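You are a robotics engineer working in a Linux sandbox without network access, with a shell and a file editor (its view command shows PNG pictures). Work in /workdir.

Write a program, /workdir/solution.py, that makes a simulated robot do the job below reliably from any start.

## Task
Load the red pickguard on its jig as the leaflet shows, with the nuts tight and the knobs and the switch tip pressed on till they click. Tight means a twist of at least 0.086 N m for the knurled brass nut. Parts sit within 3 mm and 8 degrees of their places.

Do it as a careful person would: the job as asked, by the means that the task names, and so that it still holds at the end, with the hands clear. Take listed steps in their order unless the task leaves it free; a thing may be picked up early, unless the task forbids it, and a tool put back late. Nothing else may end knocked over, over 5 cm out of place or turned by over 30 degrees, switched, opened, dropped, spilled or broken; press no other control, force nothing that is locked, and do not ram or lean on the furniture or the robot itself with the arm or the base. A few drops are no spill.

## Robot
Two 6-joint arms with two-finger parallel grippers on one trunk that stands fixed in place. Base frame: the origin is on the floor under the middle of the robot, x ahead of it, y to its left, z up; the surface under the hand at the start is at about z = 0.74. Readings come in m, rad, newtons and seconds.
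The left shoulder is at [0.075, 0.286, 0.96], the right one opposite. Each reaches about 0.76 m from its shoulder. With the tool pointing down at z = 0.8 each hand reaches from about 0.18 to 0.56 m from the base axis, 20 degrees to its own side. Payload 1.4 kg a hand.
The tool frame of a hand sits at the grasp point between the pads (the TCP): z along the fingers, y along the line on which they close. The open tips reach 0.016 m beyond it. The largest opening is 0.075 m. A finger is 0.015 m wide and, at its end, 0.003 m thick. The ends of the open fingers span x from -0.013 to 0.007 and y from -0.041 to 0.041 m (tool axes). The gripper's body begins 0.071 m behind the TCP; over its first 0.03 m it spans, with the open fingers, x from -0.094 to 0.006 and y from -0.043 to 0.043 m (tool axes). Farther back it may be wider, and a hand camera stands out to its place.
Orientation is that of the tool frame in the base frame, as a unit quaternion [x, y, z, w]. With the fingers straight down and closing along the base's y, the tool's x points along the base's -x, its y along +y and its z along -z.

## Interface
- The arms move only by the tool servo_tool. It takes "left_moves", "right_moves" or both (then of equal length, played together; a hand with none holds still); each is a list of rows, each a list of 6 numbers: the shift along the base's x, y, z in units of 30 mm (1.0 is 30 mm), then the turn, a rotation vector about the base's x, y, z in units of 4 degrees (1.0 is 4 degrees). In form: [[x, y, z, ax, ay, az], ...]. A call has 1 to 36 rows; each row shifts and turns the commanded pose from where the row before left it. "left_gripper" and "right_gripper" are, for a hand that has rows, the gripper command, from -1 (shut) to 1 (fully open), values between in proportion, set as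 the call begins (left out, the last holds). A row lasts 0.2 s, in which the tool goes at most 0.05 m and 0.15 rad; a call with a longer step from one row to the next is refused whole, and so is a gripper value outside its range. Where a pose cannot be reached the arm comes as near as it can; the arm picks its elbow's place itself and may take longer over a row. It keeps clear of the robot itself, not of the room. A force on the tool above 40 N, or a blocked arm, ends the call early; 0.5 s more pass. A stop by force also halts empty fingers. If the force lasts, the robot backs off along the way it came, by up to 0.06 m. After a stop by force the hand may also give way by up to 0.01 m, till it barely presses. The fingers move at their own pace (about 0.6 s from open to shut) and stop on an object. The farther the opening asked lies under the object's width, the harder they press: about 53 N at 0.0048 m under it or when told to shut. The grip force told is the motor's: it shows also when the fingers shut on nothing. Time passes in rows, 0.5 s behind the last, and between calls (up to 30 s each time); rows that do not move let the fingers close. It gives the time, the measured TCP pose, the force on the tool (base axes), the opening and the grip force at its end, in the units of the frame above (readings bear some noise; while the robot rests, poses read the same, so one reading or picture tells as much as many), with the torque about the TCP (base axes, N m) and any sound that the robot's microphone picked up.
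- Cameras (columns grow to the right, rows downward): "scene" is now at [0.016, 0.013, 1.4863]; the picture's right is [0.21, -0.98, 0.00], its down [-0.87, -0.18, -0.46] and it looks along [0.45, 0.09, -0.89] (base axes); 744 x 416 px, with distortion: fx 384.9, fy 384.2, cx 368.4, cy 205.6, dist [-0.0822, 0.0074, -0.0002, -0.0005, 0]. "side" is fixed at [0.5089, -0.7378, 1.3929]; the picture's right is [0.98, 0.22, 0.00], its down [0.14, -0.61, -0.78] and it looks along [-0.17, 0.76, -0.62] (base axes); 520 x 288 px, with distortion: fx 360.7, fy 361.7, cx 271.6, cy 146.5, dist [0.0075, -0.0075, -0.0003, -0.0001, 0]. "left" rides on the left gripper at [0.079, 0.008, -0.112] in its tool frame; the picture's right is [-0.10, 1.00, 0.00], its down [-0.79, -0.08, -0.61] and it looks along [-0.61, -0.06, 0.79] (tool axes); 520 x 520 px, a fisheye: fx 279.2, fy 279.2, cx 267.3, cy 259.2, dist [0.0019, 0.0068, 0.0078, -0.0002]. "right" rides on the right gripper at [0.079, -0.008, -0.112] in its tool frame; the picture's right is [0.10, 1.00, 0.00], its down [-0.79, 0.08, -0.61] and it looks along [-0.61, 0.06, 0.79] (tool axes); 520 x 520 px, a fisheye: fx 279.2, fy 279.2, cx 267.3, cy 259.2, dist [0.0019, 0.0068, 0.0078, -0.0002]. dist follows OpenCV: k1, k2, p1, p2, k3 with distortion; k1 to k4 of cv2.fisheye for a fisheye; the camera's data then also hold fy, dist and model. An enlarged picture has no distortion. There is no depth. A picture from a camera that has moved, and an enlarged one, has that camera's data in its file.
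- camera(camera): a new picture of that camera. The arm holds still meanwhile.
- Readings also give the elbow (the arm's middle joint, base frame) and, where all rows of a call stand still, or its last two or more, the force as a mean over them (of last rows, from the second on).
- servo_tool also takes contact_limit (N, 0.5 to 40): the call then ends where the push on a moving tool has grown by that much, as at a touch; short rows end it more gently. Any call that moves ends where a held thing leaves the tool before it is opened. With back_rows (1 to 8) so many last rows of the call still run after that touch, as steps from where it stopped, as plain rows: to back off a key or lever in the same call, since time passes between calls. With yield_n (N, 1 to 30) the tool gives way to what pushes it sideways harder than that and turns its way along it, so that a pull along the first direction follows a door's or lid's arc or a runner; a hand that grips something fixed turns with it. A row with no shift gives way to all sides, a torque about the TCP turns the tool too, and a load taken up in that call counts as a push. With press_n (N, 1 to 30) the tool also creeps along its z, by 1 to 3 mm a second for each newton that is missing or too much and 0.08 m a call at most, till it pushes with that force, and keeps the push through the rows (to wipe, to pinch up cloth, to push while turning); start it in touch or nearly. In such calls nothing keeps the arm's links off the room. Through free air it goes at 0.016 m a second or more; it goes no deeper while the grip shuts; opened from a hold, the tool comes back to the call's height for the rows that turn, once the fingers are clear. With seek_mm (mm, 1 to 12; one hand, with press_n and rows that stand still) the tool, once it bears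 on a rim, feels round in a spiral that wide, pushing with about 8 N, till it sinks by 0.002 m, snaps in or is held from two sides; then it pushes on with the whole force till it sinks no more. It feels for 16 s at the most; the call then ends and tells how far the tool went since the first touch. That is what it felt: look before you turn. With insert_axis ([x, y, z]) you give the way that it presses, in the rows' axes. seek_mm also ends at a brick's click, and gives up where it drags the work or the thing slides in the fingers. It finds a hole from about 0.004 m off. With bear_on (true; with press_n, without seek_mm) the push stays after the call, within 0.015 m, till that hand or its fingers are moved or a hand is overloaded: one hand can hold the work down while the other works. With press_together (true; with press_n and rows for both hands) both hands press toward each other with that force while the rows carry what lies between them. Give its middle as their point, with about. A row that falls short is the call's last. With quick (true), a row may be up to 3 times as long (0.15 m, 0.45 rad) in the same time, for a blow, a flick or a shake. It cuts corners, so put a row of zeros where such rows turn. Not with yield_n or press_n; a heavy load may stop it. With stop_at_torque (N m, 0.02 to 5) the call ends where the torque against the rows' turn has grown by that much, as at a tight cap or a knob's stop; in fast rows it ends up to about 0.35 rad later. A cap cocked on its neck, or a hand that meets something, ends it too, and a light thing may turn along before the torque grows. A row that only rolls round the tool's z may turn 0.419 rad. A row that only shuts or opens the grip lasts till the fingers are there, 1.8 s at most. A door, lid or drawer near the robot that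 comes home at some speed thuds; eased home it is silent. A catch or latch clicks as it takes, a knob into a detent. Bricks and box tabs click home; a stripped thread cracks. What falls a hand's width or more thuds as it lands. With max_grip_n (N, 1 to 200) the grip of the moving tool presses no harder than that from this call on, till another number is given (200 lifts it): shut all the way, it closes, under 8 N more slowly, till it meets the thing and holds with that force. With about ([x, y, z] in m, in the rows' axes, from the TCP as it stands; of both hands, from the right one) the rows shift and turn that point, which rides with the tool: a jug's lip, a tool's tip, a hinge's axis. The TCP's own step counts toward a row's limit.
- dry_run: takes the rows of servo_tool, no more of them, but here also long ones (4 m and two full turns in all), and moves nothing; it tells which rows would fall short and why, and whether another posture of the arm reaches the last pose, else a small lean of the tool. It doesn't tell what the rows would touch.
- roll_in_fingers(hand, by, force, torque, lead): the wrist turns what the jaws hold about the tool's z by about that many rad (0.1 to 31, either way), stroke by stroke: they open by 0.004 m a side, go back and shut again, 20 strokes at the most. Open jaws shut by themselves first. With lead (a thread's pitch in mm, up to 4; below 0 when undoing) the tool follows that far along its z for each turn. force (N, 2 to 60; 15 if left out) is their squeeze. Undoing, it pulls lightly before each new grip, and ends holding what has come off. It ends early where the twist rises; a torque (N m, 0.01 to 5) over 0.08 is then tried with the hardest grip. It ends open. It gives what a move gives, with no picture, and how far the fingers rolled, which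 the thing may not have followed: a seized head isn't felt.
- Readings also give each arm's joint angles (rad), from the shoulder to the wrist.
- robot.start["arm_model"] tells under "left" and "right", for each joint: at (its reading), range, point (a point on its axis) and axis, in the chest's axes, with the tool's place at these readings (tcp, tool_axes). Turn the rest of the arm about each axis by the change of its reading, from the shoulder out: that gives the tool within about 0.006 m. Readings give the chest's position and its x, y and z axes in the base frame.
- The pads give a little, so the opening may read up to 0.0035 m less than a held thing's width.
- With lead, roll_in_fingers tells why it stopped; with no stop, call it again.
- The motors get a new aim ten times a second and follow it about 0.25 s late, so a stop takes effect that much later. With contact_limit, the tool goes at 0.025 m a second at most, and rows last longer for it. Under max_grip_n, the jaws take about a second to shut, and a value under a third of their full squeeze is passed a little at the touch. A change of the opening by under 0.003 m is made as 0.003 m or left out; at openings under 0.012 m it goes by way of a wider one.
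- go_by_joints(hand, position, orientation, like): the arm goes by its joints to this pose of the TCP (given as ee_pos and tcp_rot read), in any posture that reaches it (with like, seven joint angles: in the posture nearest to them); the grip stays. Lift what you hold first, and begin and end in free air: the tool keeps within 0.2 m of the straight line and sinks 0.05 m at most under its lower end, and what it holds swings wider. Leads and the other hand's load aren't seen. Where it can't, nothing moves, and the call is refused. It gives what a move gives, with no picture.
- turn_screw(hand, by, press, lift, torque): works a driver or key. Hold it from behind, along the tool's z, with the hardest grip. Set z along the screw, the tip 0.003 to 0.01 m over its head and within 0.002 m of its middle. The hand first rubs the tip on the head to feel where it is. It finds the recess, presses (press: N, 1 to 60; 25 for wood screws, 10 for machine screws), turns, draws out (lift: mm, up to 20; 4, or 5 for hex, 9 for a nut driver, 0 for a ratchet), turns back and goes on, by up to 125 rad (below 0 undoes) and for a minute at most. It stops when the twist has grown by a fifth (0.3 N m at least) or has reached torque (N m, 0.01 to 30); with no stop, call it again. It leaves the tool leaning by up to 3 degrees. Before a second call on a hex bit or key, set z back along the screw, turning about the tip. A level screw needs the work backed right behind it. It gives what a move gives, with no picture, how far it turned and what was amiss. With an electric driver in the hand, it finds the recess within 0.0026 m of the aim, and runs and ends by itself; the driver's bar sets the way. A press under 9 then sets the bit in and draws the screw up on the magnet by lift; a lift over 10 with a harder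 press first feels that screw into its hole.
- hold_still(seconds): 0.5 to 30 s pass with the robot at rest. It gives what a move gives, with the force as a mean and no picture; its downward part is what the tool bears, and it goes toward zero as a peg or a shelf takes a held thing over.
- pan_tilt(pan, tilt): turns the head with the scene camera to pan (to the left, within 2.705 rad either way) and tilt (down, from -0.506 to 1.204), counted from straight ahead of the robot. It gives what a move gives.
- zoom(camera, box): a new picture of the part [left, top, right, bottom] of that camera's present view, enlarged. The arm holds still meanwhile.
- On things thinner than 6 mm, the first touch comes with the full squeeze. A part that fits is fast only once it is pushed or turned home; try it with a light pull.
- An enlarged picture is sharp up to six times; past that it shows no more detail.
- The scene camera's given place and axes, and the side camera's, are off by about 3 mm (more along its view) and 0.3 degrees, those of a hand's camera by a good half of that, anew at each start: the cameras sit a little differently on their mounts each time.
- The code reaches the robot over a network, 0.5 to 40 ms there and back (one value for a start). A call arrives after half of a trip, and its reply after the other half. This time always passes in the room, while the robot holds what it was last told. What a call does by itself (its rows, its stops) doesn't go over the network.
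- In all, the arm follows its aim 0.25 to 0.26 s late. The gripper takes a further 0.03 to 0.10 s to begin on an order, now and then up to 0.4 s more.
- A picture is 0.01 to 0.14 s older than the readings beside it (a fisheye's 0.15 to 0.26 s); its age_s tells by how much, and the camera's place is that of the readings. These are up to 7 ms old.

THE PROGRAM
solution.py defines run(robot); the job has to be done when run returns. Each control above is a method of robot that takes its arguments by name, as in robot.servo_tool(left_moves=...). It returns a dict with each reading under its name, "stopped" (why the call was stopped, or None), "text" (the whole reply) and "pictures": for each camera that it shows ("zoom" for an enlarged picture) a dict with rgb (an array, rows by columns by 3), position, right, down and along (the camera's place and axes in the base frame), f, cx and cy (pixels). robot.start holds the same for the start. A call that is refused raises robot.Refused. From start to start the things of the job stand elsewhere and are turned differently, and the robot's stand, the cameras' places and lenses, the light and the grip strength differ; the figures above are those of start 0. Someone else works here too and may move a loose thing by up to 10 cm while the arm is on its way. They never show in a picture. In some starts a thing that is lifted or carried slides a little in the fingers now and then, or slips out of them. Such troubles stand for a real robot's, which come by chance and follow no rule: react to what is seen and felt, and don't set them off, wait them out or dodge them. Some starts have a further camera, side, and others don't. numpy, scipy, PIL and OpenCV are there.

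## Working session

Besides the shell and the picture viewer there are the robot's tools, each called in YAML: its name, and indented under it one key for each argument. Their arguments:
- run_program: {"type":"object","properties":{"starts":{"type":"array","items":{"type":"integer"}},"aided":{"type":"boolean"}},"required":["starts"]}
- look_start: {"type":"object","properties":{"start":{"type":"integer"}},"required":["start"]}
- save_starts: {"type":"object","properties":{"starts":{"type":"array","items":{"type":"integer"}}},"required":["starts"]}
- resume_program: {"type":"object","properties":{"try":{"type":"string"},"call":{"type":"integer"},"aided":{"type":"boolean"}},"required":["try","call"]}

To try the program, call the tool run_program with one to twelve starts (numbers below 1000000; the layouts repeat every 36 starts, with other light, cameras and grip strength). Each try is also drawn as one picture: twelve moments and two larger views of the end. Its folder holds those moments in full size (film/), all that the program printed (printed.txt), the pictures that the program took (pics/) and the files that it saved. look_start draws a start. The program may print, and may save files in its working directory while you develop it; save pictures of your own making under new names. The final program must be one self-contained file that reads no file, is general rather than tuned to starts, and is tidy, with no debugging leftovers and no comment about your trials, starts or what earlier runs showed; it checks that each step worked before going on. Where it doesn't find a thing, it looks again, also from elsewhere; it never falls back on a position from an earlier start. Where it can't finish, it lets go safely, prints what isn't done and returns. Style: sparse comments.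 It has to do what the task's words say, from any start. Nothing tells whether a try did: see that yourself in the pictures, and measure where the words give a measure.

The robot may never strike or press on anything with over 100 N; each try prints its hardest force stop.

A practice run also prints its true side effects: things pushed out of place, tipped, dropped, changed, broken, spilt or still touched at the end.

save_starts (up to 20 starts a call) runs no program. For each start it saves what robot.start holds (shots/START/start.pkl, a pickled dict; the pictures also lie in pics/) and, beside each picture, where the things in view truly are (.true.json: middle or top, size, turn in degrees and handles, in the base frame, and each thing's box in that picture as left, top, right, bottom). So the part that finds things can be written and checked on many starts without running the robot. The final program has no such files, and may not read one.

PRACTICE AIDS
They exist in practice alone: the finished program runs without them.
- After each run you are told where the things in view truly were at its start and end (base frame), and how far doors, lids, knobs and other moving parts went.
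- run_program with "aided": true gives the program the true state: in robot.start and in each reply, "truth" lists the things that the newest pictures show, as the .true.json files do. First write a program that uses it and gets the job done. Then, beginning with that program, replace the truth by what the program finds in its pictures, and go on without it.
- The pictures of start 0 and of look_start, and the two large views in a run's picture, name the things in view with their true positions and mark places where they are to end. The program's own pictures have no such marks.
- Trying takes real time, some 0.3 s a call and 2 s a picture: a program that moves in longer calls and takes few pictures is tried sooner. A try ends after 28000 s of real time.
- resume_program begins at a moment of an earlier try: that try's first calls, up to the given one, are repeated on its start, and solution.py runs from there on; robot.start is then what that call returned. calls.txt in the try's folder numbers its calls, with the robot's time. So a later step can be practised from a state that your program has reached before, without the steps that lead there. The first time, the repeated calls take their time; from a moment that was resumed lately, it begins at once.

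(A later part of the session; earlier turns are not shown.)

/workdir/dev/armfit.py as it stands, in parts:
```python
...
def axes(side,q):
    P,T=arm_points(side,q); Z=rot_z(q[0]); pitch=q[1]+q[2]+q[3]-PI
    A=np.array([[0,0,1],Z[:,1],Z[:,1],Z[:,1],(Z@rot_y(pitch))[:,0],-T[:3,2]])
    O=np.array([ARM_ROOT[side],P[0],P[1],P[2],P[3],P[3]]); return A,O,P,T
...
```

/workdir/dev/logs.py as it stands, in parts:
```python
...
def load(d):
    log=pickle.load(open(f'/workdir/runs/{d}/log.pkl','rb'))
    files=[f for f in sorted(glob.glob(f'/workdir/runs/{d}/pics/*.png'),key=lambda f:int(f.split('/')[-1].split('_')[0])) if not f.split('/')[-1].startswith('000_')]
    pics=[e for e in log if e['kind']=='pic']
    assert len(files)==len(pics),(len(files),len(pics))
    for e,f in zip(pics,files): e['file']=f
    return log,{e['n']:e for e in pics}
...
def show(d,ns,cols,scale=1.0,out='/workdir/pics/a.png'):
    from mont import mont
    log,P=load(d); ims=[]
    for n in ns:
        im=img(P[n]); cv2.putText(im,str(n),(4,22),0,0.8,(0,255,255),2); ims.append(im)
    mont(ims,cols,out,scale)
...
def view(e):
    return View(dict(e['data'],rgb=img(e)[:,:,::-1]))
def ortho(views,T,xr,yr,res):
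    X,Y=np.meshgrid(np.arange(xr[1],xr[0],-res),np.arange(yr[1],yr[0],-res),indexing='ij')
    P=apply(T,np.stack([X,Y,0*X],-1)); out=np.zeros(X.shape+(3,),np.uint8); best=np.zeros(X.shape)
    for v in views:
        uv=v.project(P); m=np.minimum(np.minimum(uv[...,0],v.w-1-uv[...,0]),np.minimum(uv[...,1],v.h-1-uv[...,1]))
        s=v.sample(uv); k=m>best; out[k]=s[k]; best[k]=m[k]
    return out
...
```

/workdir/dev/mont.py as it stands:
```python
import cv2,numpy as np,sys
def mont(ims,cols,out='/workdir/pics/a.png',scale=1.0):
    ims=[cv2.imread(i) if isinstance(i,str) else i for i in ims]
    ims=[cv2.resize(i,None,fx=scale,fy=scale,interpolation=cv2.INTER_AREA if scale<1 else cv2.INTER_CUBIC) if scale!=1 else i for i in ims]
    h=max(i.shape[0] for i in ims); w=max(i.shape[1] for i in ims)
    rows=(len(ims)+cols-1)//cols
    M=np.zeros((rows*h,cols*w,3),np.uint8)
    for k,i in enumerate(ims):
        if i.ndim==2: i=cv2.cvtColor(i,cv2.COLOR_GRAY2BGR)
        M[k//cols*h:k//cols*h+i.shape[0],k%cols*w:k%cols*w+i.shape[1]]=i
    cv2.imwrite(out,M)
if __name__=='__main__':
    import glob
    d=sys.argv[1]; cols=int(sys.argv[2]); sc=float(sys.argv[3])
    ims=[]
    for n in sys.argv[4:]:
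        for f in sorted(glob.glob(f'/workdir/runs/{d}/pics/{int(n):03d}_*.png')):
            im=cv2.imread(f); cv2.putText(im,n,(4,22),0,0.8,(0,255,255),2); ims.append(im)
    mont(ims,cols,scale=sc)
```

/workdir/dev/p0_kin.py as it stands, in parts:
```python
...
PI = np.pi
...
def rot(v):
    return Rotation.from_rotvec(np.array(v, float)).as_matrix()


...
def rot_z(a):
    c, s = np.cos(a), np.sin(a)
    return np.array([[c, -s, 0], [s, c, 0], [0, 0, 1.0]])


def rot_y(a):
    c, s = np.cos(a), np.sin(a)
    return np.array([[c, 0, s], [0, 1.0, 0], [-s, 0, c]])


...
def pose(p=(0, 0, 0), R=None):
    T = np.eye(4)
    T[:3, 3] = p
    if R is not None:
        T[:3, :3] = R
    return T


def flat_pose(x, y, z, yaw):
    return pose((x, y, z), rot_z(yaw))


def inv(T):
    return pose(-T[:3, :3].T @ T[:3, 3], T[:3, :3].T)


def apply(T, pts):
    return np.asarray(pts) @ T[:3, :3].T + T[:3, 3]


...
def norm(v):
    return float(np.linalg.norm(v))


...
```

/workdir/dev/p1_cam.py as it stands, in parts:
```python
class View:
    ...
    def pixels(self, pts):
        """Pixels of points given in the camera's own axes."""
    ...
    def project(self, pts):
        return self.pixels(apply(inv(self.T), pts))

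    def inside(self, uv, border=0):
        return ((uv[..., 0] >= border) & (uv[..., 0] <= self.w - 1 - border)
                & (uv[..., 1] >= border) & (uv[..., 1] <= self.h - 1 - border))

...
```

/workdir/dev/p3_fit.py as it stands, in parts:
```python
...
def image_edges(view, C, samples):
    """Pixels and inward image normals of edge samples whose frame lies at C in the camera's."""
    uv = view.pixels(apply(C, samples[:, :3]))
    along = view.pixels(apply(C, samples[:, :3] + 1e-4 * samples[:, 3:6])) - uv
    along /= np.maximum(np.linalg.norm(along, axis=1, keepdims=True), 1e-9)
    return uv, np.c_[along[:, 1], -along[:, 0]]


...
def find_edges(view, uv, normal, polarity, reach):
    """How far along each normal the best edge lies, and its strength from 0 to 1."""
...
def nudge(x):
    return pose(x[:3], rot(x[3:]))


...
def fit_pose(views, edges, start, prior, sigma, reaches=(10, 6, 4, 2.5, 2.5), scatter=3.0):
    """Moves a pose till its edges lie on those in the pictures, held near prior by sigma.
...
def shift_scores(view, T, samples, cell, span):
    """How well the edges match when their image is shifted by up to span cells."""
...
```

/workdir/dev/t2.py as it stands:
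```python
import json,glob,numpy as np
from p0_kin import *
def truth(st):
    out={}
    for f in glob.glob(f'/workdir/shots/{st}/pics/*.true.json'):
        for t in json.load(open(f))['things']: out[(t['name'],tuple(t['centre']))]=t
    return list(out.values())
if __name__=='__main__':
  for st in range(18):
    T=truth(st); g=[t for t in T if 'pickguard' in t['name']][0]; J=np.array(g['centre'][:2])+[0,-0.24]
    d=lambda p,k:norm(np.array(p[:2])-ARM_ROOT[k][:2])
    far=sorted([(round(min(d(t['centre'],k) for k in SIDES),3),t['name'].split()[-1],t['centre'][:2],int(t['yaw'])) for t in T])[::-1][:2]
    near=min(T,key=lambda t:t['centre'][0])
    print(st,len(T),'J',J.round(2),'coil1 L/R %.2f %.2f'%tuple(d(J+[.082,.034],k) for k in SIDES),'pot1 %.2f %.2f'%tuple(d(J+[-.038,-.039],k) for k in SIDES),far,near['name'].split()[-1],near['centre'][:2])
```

View /workdir/pics/a.png

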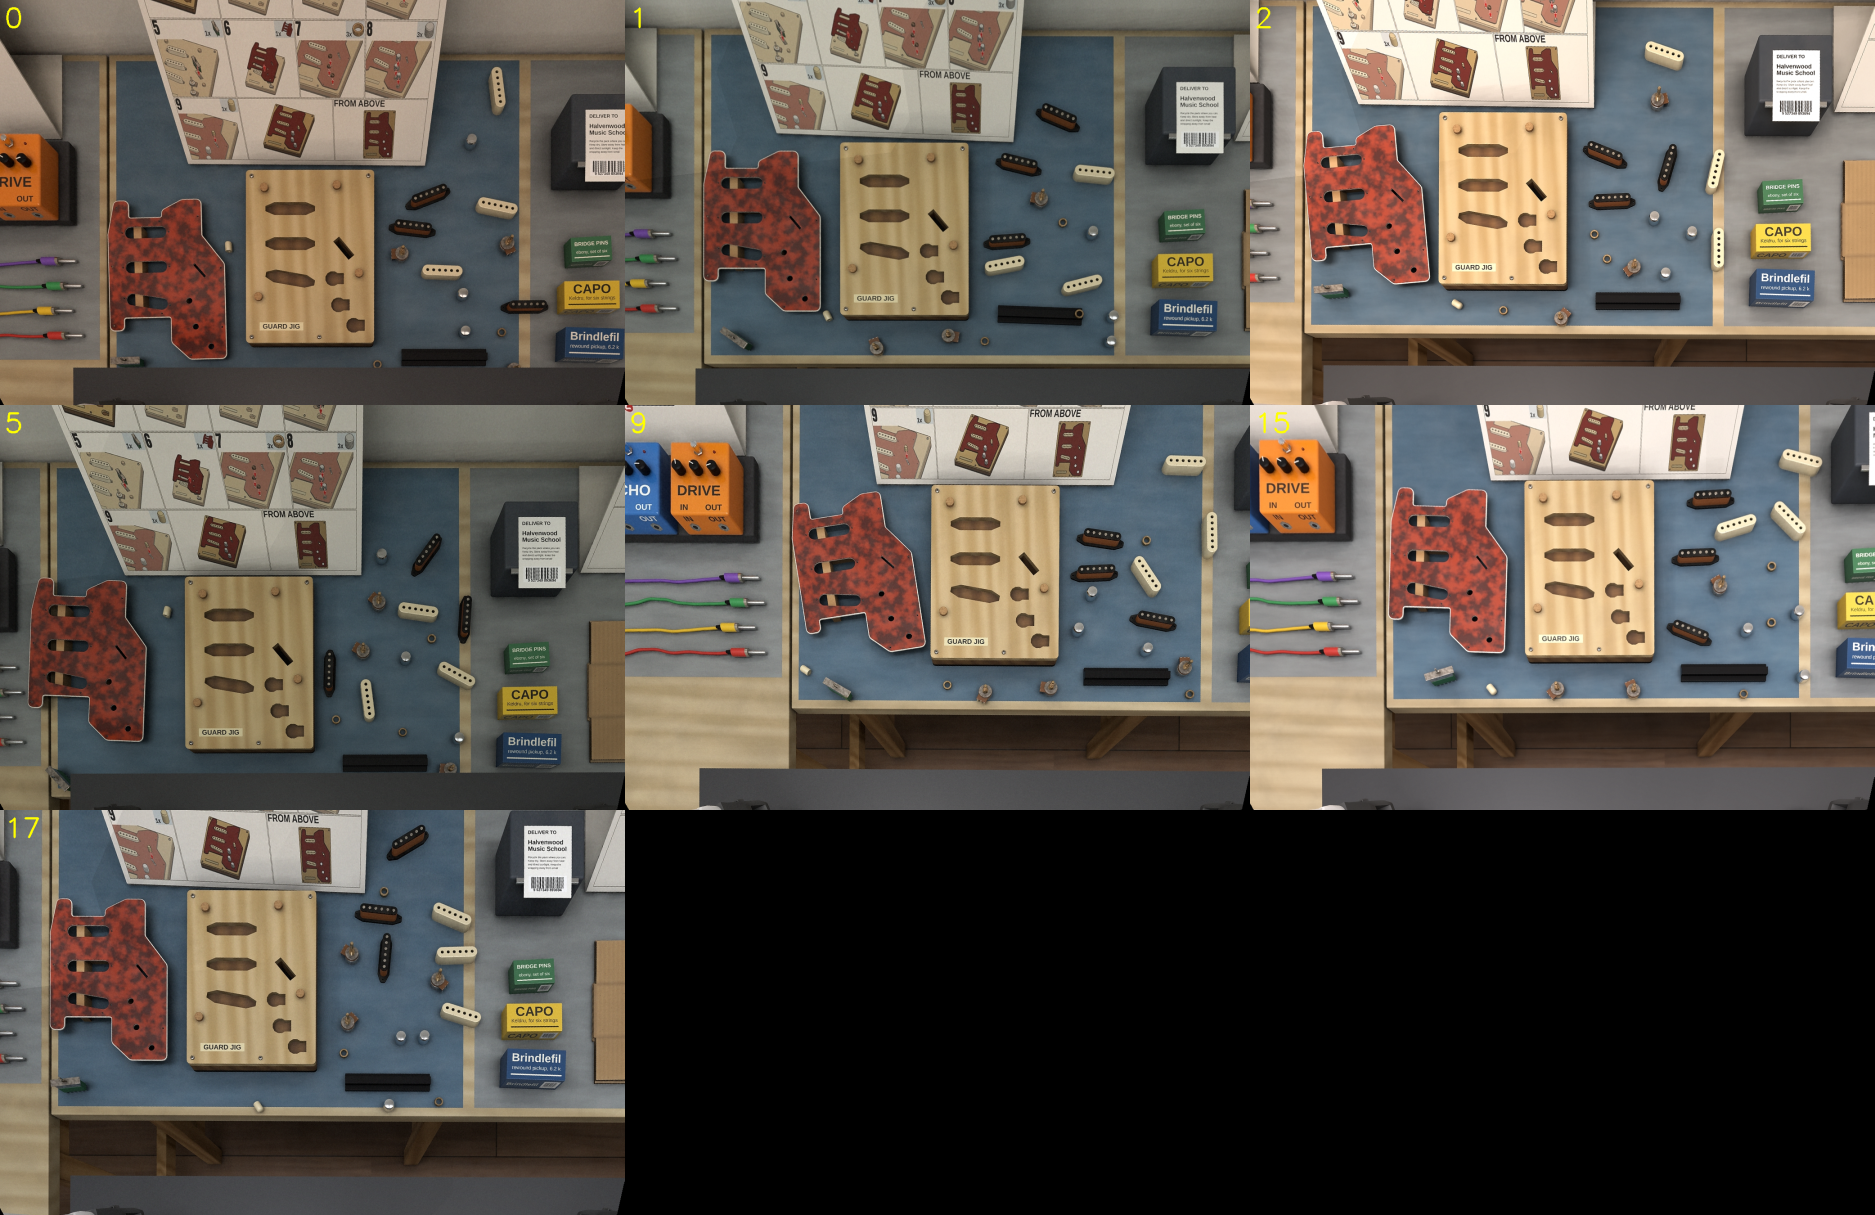

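```bash
cd /workdir/dev; python -c "
from logs import *
log,P=load('009_start15'); print(list(P))
show('009_start15',[4,7,10,13,16,19,22,25,28,31,34,41],4,0.8,'/workdir/pics/b.png')"
```

```text
[3, 4, 6, 7, 9, 10, 12, 13, 15, 16, 18, 19, 21, 22, 24, 25, 27, 28, 30, 31, 33, 34, 36, 37, 41, 43, 140, 141, 143, 144, 146, 147]
```

View /workdir/pics/b.png

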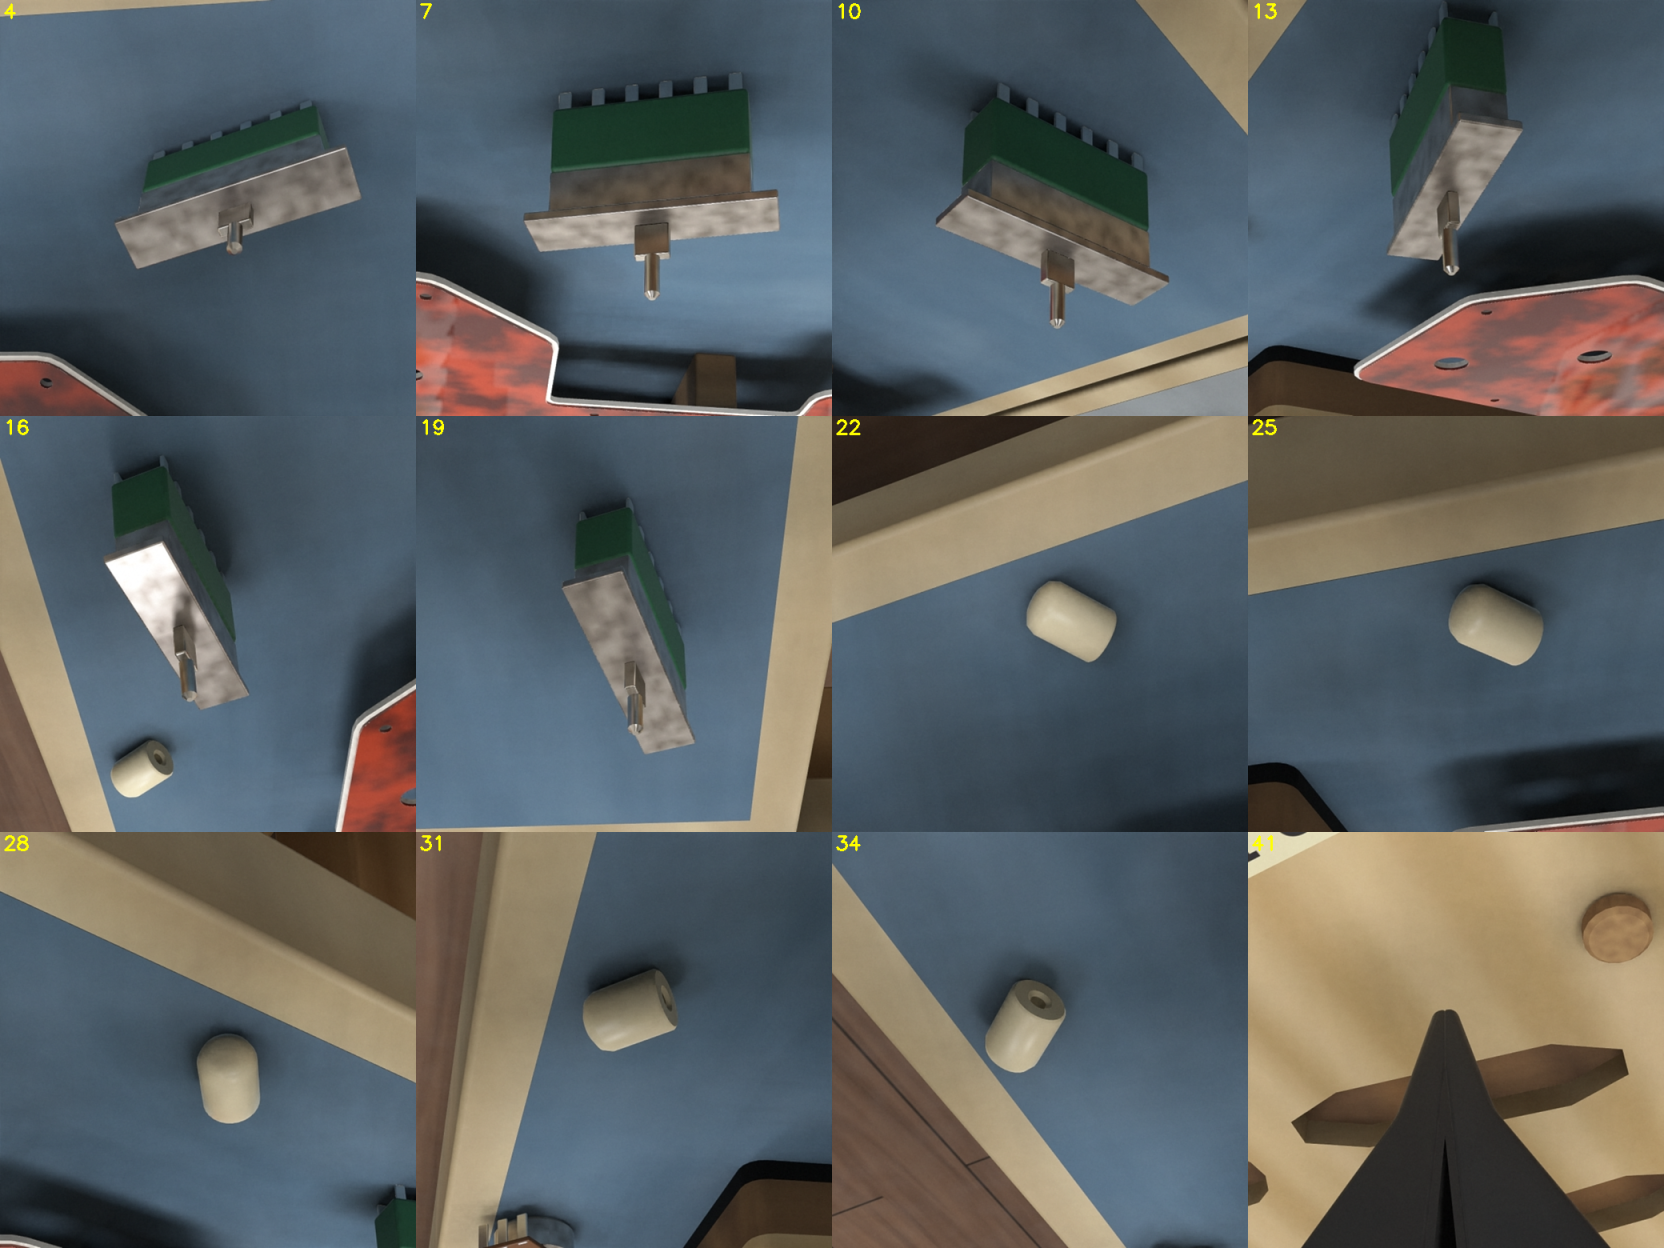

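```bash
cd /workdir/dev; cat > p2_shape.py <<'E'


MM = 0.001


def ring(r, n=24, centre=(0, 0), start=0.0):
    a = start + np.arange(n) * 2 * PI / n
    return np.c_[centre[0] + r * np.cos(a), centre[1] + r * np.sin(a)]


def rectangle(x0, x1, y0, y1):
    return np.array([[x0, y0], [x1, y0], [x1, y1], [x0, y1]], float)


def box(length, width):
    return rectangle(-length / 2, length / 2, -width / 2, width / 2)


def stadium(length, width, n=10):
    a = np.linspace(-PI / 2, PI / 2, n + 1)
    end = np.c_[(length - width) / 2 + width / 2 * np.cos(a), width / 2 * np.sin(a)]
    return np.vstack([end, -end])


def tapered(half_length, half_width, straight, end):
    half = np.array([[straight, -half_width], [half_length, -end], [half_length, end], [straight, half_width]])
    return np.vstack([half, -half])


def placed(outline, x, y, degrees=0.0):
    return outline @ rot_z(np.radians(degrees))[:2, :2].T + [x, y]


def raised(outline, z):
    return np.c_[outline, np.full(len(outline), z)]


def loft(*levels):
    return np.array([raised(outline, z) for outline, z in levels])


def prism(outline, z0, z1):
    return loft((outline, z0), (outline, z1))


def lathe(*profile, n=28):
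    return loft(*[(ring(r, n), z) for r, z in profile])


def unit(v):
    return v / np.linalg.norm(v, axis=-1, keepdims=True)


def line_samples(a, b, step, polarity, face1, face2, crease):
    """Rows of position, direction, polarity, the two faces' normals and a flag for sharp edges."""
    n = max(1, int(norm(b - a) / step + 0.437))
    margin = 0.06 if n > 1 else 0.0
    return [np.r_[(a + (b - a) * s) * MM, unit(b - a), polarity, face1, face2, crease]
            for s in margin + (1 - 2 * margin) * (np.arange(n) + 0.5) / n]


def mark(outline, z, polarity=0, step=2.0, closed=True, face=(0, 0, 1)):
    """Edges of an anticlockwise outline on a level face; polarity +1 if it is brighter inside, -1 if darker."""
    pts = raised(outline, z)
    pairs = zip(pts, np.roll(pts, -1, 0) if closed else pts[1:])
    return np.array([row for a, b in pairs for row in line_samples(a, b, step, polarity * face[2], face, face, 1)])


def side_normals(body):
    return unit(np.cross(np.roll(body, -1, 1)[:-1] - body[:-1], body[1:] - body[:-1]))


def body_edges(body, step):
    n = body.shape[1]
    faces = np.vstack([np.tile([0, 0, -1.0], (1, n, 1)), side_normals(body), np.tile([0, 0, 1.0], (1, n, 1))])
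    rows = []
    for level, pts in enumerate(body):
        for i in range(n):
            pairs = [(pts[(i + 1) % n], faces[level, i], faces[level + 1, i])]
            if level + 1 < len(body):
                pairs.append((body[level + 1, i], faces[level + 1, i - 1], faces[level + 1, i]))
            for end, one, two in pairs:
                rows += line_samples(pts[i], end, step, 0, one, two, one @ two < 0.6)
    return np.array(rows)


class Solid:
    """A convex body as the planes round it, from its corners in mm."""

    def __init__(self, corners):
        self.corners = np.reshape(corners, (-1, 3)) * MM
        planes = np.unique(ConvexHull(self.corners).equations.round(7), axis=0)
        self.normals, self.offsets = planes[:, :3], -planes[:, 3]

    def distance(self, pts):
        return (pts @ self.normals.T - self.offsets).max(-1)

    def hides(self, eye, pts, grow=-0.00005):
        depth = self.offsets + grow - pts @ self.normals.T
        speed = (eye - pts) @ self.normals.T
        speed[np.abs(speed) < 1e-12] = 1e-12
        t = depth / speed
        return np.where(speed < 0, t, 0).max(1, initial=0) < np.where(speed > 0, t, 1).min(1, initial=1)


class Shape:
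    """A thing's convex bodies with the edges that a camera can see on it."""

    def __init__(self, bodies, marks=(), step=2.0):
        self.solids = [Solid(body) for body in bodies]
        self.edges = np.vstack([body_edges(body, step) for body in bodies] + list(marks))
        self.corners = np.vstack([solid.corners for solid in self.solids])

    def hides(self, eye, pts, grow=-0.00005):
        return np.any([solid.hides(eye, pts, grow) for solid in self.solids], 0)

    def shown(self, eye):
        """Which edge samples can be seen from this point in the shape's own axes."""
        e = self.edges
        one, two = (((eye - e[:, :3]) * e[:, k:k + 3]).sum(1) > 0 for k in (7, 10))
        keep = np.flatnonzero((one != two) | (one & (e[:, 13] > 0)))
        return keep[~self.hides(eye, e[keep, :3])] if self.solids else keep
E
cat > ba_part.py <<'E'
import sys
from logs import *
from mont import mont
from t2 import truth
np.set_printoptions(precision=2,suppress=True,linewidth=200)
def poles(p): return (np.arange(6)-2.5)*p
def coil(hl=42,hw=10.5,hs=27,he=4,z1=2.4,wl=64,ww=13,z2=15.5,tl=66,tw=15,z3=17.8,z4=18.6,pr=2.5,pp=10.4,hx=38,hr=1.3):
    return Shape([prism(tapered(hl,hw,hs,he),0,z1),prism(stadium(wl,ww),z1,z2),prism(stadium(tl,tw),z2,z3)],[mark(ring(pr,10,(x,0)),z4,1) for x in poles(pp)])
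def cover(L=70,W=19,z1=17.2,c=0.8,z2=18,pr=2.6,pp=10.4):
    return Shape([loft((stadium(L,W),0),(stadium(L,W),z1),(stadium(L-2*c,W-2*c),z2))],[mark(ring(pr,10,(x,0)),z2,-1) for x in poles(pp)]+[mark(stadium(L-c,W-c),(z1+z2)/2,1)[:0]])
def cover(L=70,W=19,z2=17.7,pr=2.6,pp=10.4,z3=18):
    return Shape([prism(stadium(L,W),0,z2)],[mark(ring(pr,10,(x,0)),z3,-1) for x in poles(pp)])
def pot(r=12,z1=9,z2=10.4,z3=12,r3=11.8,tx=18,tw=9,br=4.7,z4=21.5,sr=3,z5=35.3,sr2=2.2,z6=36):
    return Shape([lathe((r,0),(r,z2)),lathe((r3,z2),(r3,z3)),prism(rectangle(6,tx,-tw,tw),z1,z2),lathe((br,z3),(br,z4),n=16),lathe((sr,z4),(sr,z5),(sr2,z6),n=12)])
def nut(r=7.5,z1=4.3,r2=6.8,z2=5,hr=4.9,z0=0.6,r0=6.9):
    return Shape([lathe((r0,0),(r,z0),(r,z1),(r2,z2))],[mark(ring(hr,16),z2,-1)])
def knob(r=9.5,z1=16.5,r2=8.3,z2=18,r3=4,z3=18.9):
    return Shape([lathe((r,0),(r,z1),(r2,z2),(r3,z3))],[mark(ring(r,28),z1,0)])
def switch(z0=5,gl=40,gw=12,z1=20,sl=39,sw=11,z2=29,pl=50,pw=12,z3=30.2,bl=6,bw=3,z4=37,r=1.4,z5=45,z6=46):
    return Shape([prism(box(gl,gw),z0,z1),prism(box(sl,sw),z1,z2),prism(box(pl,pw),z2,z3),prism(box(bl,bw),z3,z4),lathe((r,z4),(r,z5),(0.5,z6),n=10)])
def tip(r=5.5,z1=11.5,r2=4.3,z2=13.6,r3=2,z3=14.6,hr=2.2):
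    return Shape([lathe((r,0),(r,z1),(r2,z2),(r3,z3),n=20)],[mark(ring(hr,10),0,-1,face=(0,0,-1))],step=1.5)
def vis(sh,v,T): return sh.edges[sh.shown(apply(inv(T),v.T[:3,3]))]
def search(sh,v,Ts,cell=4,span=45):
    best=(0,)
    for N in Ts:
        sc=cv2.GaussianBlur(shift_scores(v,N,vis(sh,v,N),cell,span),(0,0),0.7); i,j=np.unravel_index(sc.argmax(),sc.shape)
        if sc[i,j]>best[0]:
            u=v.project(N[:3,3]); a=unit(np.r_[(u-v.c)/v.f,1]); b=unit(np.r_[(u+np.array([j-span,i-span])*cell-v.c)/v.f,1])
            best=(sc[i,j],v.T@pose(R=rot(np.cross(a,b)))@inv(v.T)@N)
    return best[1]
def ba(fn,views,Ts,fixed,iters=5,sig=(.03,.03,.03,.06,.06,.5)):
    import inspect
    G={k:p.default for k,p in inspect.signature(fn).parameters.items()}; keys=list(G); g0=np.array([G[k] for k in keys],float); g=g0.copy(); P=list(Ts); Ts=list(Ts)
    for it in range(iters):
        sh=fn(*g); dS=[fn(*(g+d*1e-3)).edges[:,:3] for d in np.eye(len(g))]; H=np.eye(len(g))*2.0
        for k in fixed: H[keys.index(k),keys.index(k)]=1e6
        b=H@(g0-g); res=[]
        for n,v in enumerate(views):
            f=fit_pose([v],lambda v,T:vis(sh,v,T),Ts[n],P[n],sig,(16,12,8,6) if it==0 else (6,4) if it<3 else (3,3)); T=Ts[n]=f.pose
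            k=sh.shown(apply(inv(T),v.T[:3,3])); S=sh.edges[k]; C=inv(v.T)@T; uv,nr=image_edges(v,C,S)
            off,st=find_edges(v,uv,nr,S[:,6],[10,7,5,3,3,3,3,3][it]); st=st*v.inside(uv,4)
            Jp=[((v.pixels(apply(C@nudge(d),S[:,:3]))-uv)*nr).sum(1)/1e-5 for d in np.eye(6)*1e-5]
            Jg=[((v.pixels(apply(C,s[k]))-uv)*nr).sum(1)/1e-3 for s in dS]
            w=st/(1+(off/[5,3,2,1,1,1,1,1][it])**2); A=np.column_stack([off]+Jp+Jg)*w[:,None]; res+=list(abs(off))
            A=np.vstack([A,np.c_[np.zeros(6),np.diag(2/np.array(sig)),np.zeros((6,len(g)))]])
            Q=np.linalg.qr(A[:,1:7])[0]; A=A-Q@(Q.T@A); H+=A[:,7:].T@A[:,7:]; b+=A[:,7:].T@A[:,0]
        g=g+np.linalg.solve(H,b)
    sd=np.sqrt(np.diag(np.linalg.inv(H)))
    print(fn.__name__,'med',round(np.median(res),2),', '.join(f'{k}={x:.2f}'+('?' if s>0.3 else '') for k,x,s in zip(keys,g,sd)))
    return fn(*g),Ts
def crop(v,T,sh,size=330):
    S=vis(sh,v,T); u=v.project(apply(T,S[:,:3])); c=(u.min(0)+u.max(0))/2; h=(u.max(0)-u.min(0)).max()/2+12; k=size/2/h
    M=np.array([[k,0,size/2-k*c[0]],[0,k,size/2-k*c[1]]]); im=cv2.warpAffine(v.rgb[:,:,::-1],M,(size,size),flags=cv2.INTER_CUBIC)
    for p in u@M[:,:2].T+M[:,2]: cv2.circle(im,(int(p[0]*16),int(p[1]*16)),14,(0,255,0),-1,cv2.LINE_AA,4)
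    return im
if __name__=='__main__':
    log,P=load('006_start6'); log,Q=load('009_start15'); ims=[]
    jobs=[(coil,[P[n] for n in (6,9,12)],(0.46,-0.121),[29],['hl']),(cover,[P[n] for n in (16,19,22)],(0.314,-0.289),[105],['L']),(pot,[P[n] for n in (26,29,32)],(0.384,-0.293),[117,-63,27,-153],['r']),
      (nut,[P[n] for n in (36,39,42)],(0.384,-0.215),[0],['r']),(knob,[P[n] for n in (46,49,52)],(0.418,-0.232),[0],['r']),(switch,[Q[n] for n in (4,7,10,13,16,19)],(0.345,0.292),None,['pl']),(tip,[Q[n] for n in (22,25,28,31,34,37)],(0.327,0.207),range(0,360,15),['r'])]
    for fn,es,xy,yaws,fixed in jobs:
        if len(sys.argv)>1 and fn.__name__ not in sys.argv: continue
        if yaws is None: yaws=[t['yaw'] for t in truth(15) if 'switch' in t['name']]
        sh=fn(); vs=[view(e) for e in es]; rest=pose((0,0,0.0055),rot_y(PI/2))@pose((0,0,-0.007)) if fn is tip else np.eye(4)
        Ts=[search(sh,v,[flat_pose(*xy,0.74+dz,np.radians(a+da))@rest for a in yaws for da in ((-5,0,5) if len(yaws)<5 else (0,)) for dz in (-0.01,0,0.01,0.02)],span=30 if fn in(nut,knob) else 40) for v in vs]
        sh,Ts=ba(fn,vs,Ts,fixed,6,(.03,.03,.03,.06,.06,.06 if fn in (nut,knob) else 0.2) if fn is not tip else (.02,.02,.02,.2,.06,.06))
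        ims+=[crop(v,T,sh,310) for v,T in zip(vs,Ts)]
    mont(ims,6)
E
python ba_part.py
```

```text
coil med 0.27 hl=42.00, hw=10.52, hs=27.01, he=4.26, z1=2.89, wl=64.42, ww=13.31, z2=17.77, tl=65.79, tw=14.78, z3=17.81, z4=19.19, pr=2.59, pp=10.35, hx=38.00?, hr=1.30?
cover med 0.1 L=70.00, W=18.09, z2=17.37, pr=2.60, pp=10.34, z3=17.87
pot med 0.61 r=12.00, z1=9.06, z2=10.16, z3=12.35, r3=11.79, tx=18.52, tw=9.17, br=4.74, z4=20.94, sr=2.97, z5=34.61, sr2=2.21, z6=35.62
nut med 0.16 r=7.50, z1=4.04?, r2=7.19, z2=5.19?, hr=5.01, z0=0.52?, r0=6.78?
knob med 0.23 r=9.50, z1=15.34, r2=8.25, z2=17.14, r3=4.00?, z3=18.90?
switch med 0.2 z0=4.08, gl=39.54, gw=11.55, z1=19.48, sl=39.90, sw=11.81, z2=29.93, pl=50.00, pw=11.85, z3=29.94, bl=6.74, bw=2.21, z4=36.99, r=1.46, z5=45.38, z6=46.41
tip med 0.11 r=5.50, z1=11.91, r2=4.79, z2=13.57, r3=2.47?, z3=14.83, hr=2.20?
```

View /workdir/pics/a.png

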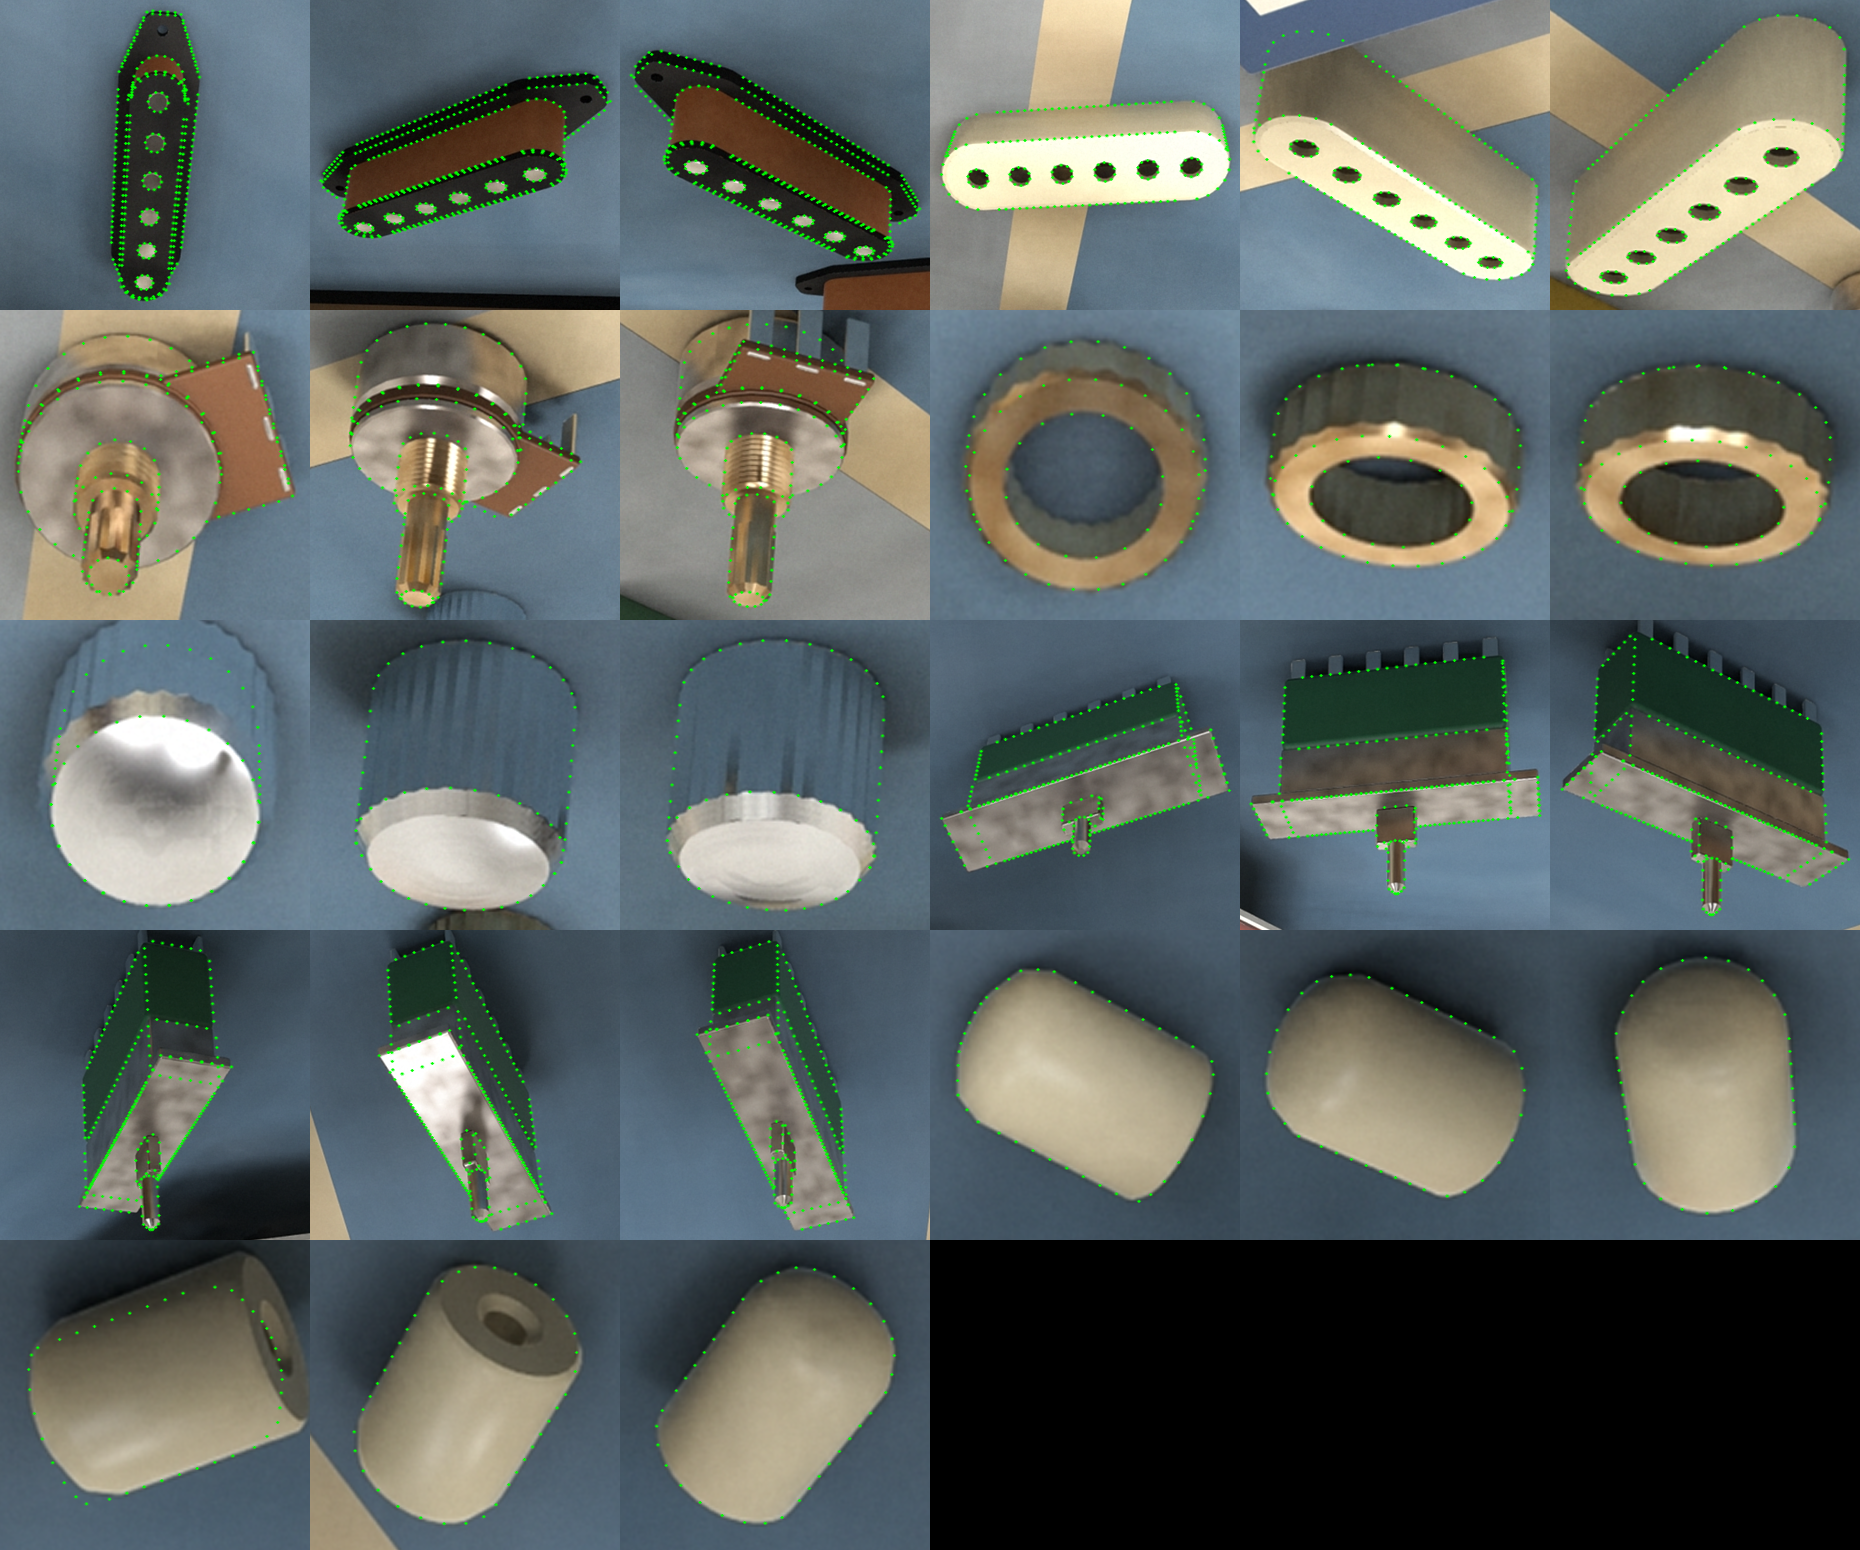

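```bash
cd /workdir/dev; cat > ba_guard.py <<'E'
from ba_part import *
def guard(a=137,b=87,c=63,d=106.5,e=4.5,f=119,g=-30.6,h=-62.5,i=74,j=24,k=-100.6,l=-139.3,m=-38.5,n=-109.5,o=-7,p=-63.5,q=75.3,r=-87.3,s=99,t=80,sl=71,sw=19.5,hr=5,wl=31,ww=4.3,z=2.3,x2=22,y2=34,x1=82):
    O=np.array([[a,b],[t,s],[r,s],[r,q],[p,q],[p,o],[n,o],[l,m],[l,k],[j,k],[i,h],[a,h],[a,g],[f,e],[d,e],[d,c],[a,c]])
    M=[mark(O,z,-1,4.0)]+[mark(placed(stadium(sl,sw,6),x,y,an),z,0,3.0) for x,y,an in((x1,34,90),(x2,y2,90),(-38,34,80))]
    M+=[mark(ring(hr,12,c),z) for c in ((-38,-39),(-83,-49),(-118,-75))]+[mark(placed(box(wl,ww),14,-58,40),z)]
    sh=Shape.__new__(Shape); sh.solids=[]; sh.edges=np.vstack(M); return sh
if __name__=='__main__':
    vs=[];Ts=[];sh=guard()
    for st in (6,13,1):
        log,P=load(f'008_start{st}'); V=[view(e) for e in list(P.values())[5:9]]
        t=[t for t in truth(st) if 'guard' in t['name']][0]; T=flat_pose(*t['centre'][:2],0.762,np.radians(t['yaw']+90))
        T=search(sh,V[1],[T],4,12); T=fit_pose(V,lambda v,T:sh.edges,T,T,[.01,.01,.01,.01,.01,.05],(14,10,6,4,3)).pose; print(T[:3,3],t['centre'])
        vs+=V; Ts+=[T]*4
    sh,Ts=ba(guard,vs,Ts,['z','x2','y2','x1'],6,(.003,.003,.003,.004,.004,.02))
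    o=ortho(vs[:4],Ts[1]@pose((0,0,0.0023)),(-0.15,0.15),(-0.11,0.11),0.00022)[:,:,::-1].copy()
    for p in sh.edges: cv2.circle(o,(int((0.11-p[1])/0.00022*16),int((0.15-p[0])/0.00022*16)),16,(0,255,0),-1,cv2.LINE_AA,4)
    cv2.imwrite('/workdir/pics/a.png',cv2.rotate(o,cv2.ROTATE_90_CLOCKWISE))
E
python ba_guard.py
```

```text
[0.42 0.34 0.76] [0.422, 0.332, 0.763]
[0.48 0.28 0.76] [0.479, 0.279, 0.763]
[0.42 0.39 0.76] [0.422, 0.382, 0.763]
guard med 0.32 a=136.78, b=87.66, c=63.90, d=107.14, e=4.80, f=119.43, g=-30.23?, h=-62.36, i=74.60, j=24.49, k=-100.45, l=-138.20, m=-38.63, n=-108.83, o=-7.17, p=-64.00, q=75.81, r=-85.69, s=99.25, t=80.49?, sl=71.40, sw=18.85, hr=4.78, wl=29.11, ww=3.62, z=2.30, x2=22.00, y2=34.00, x1=82.00
```

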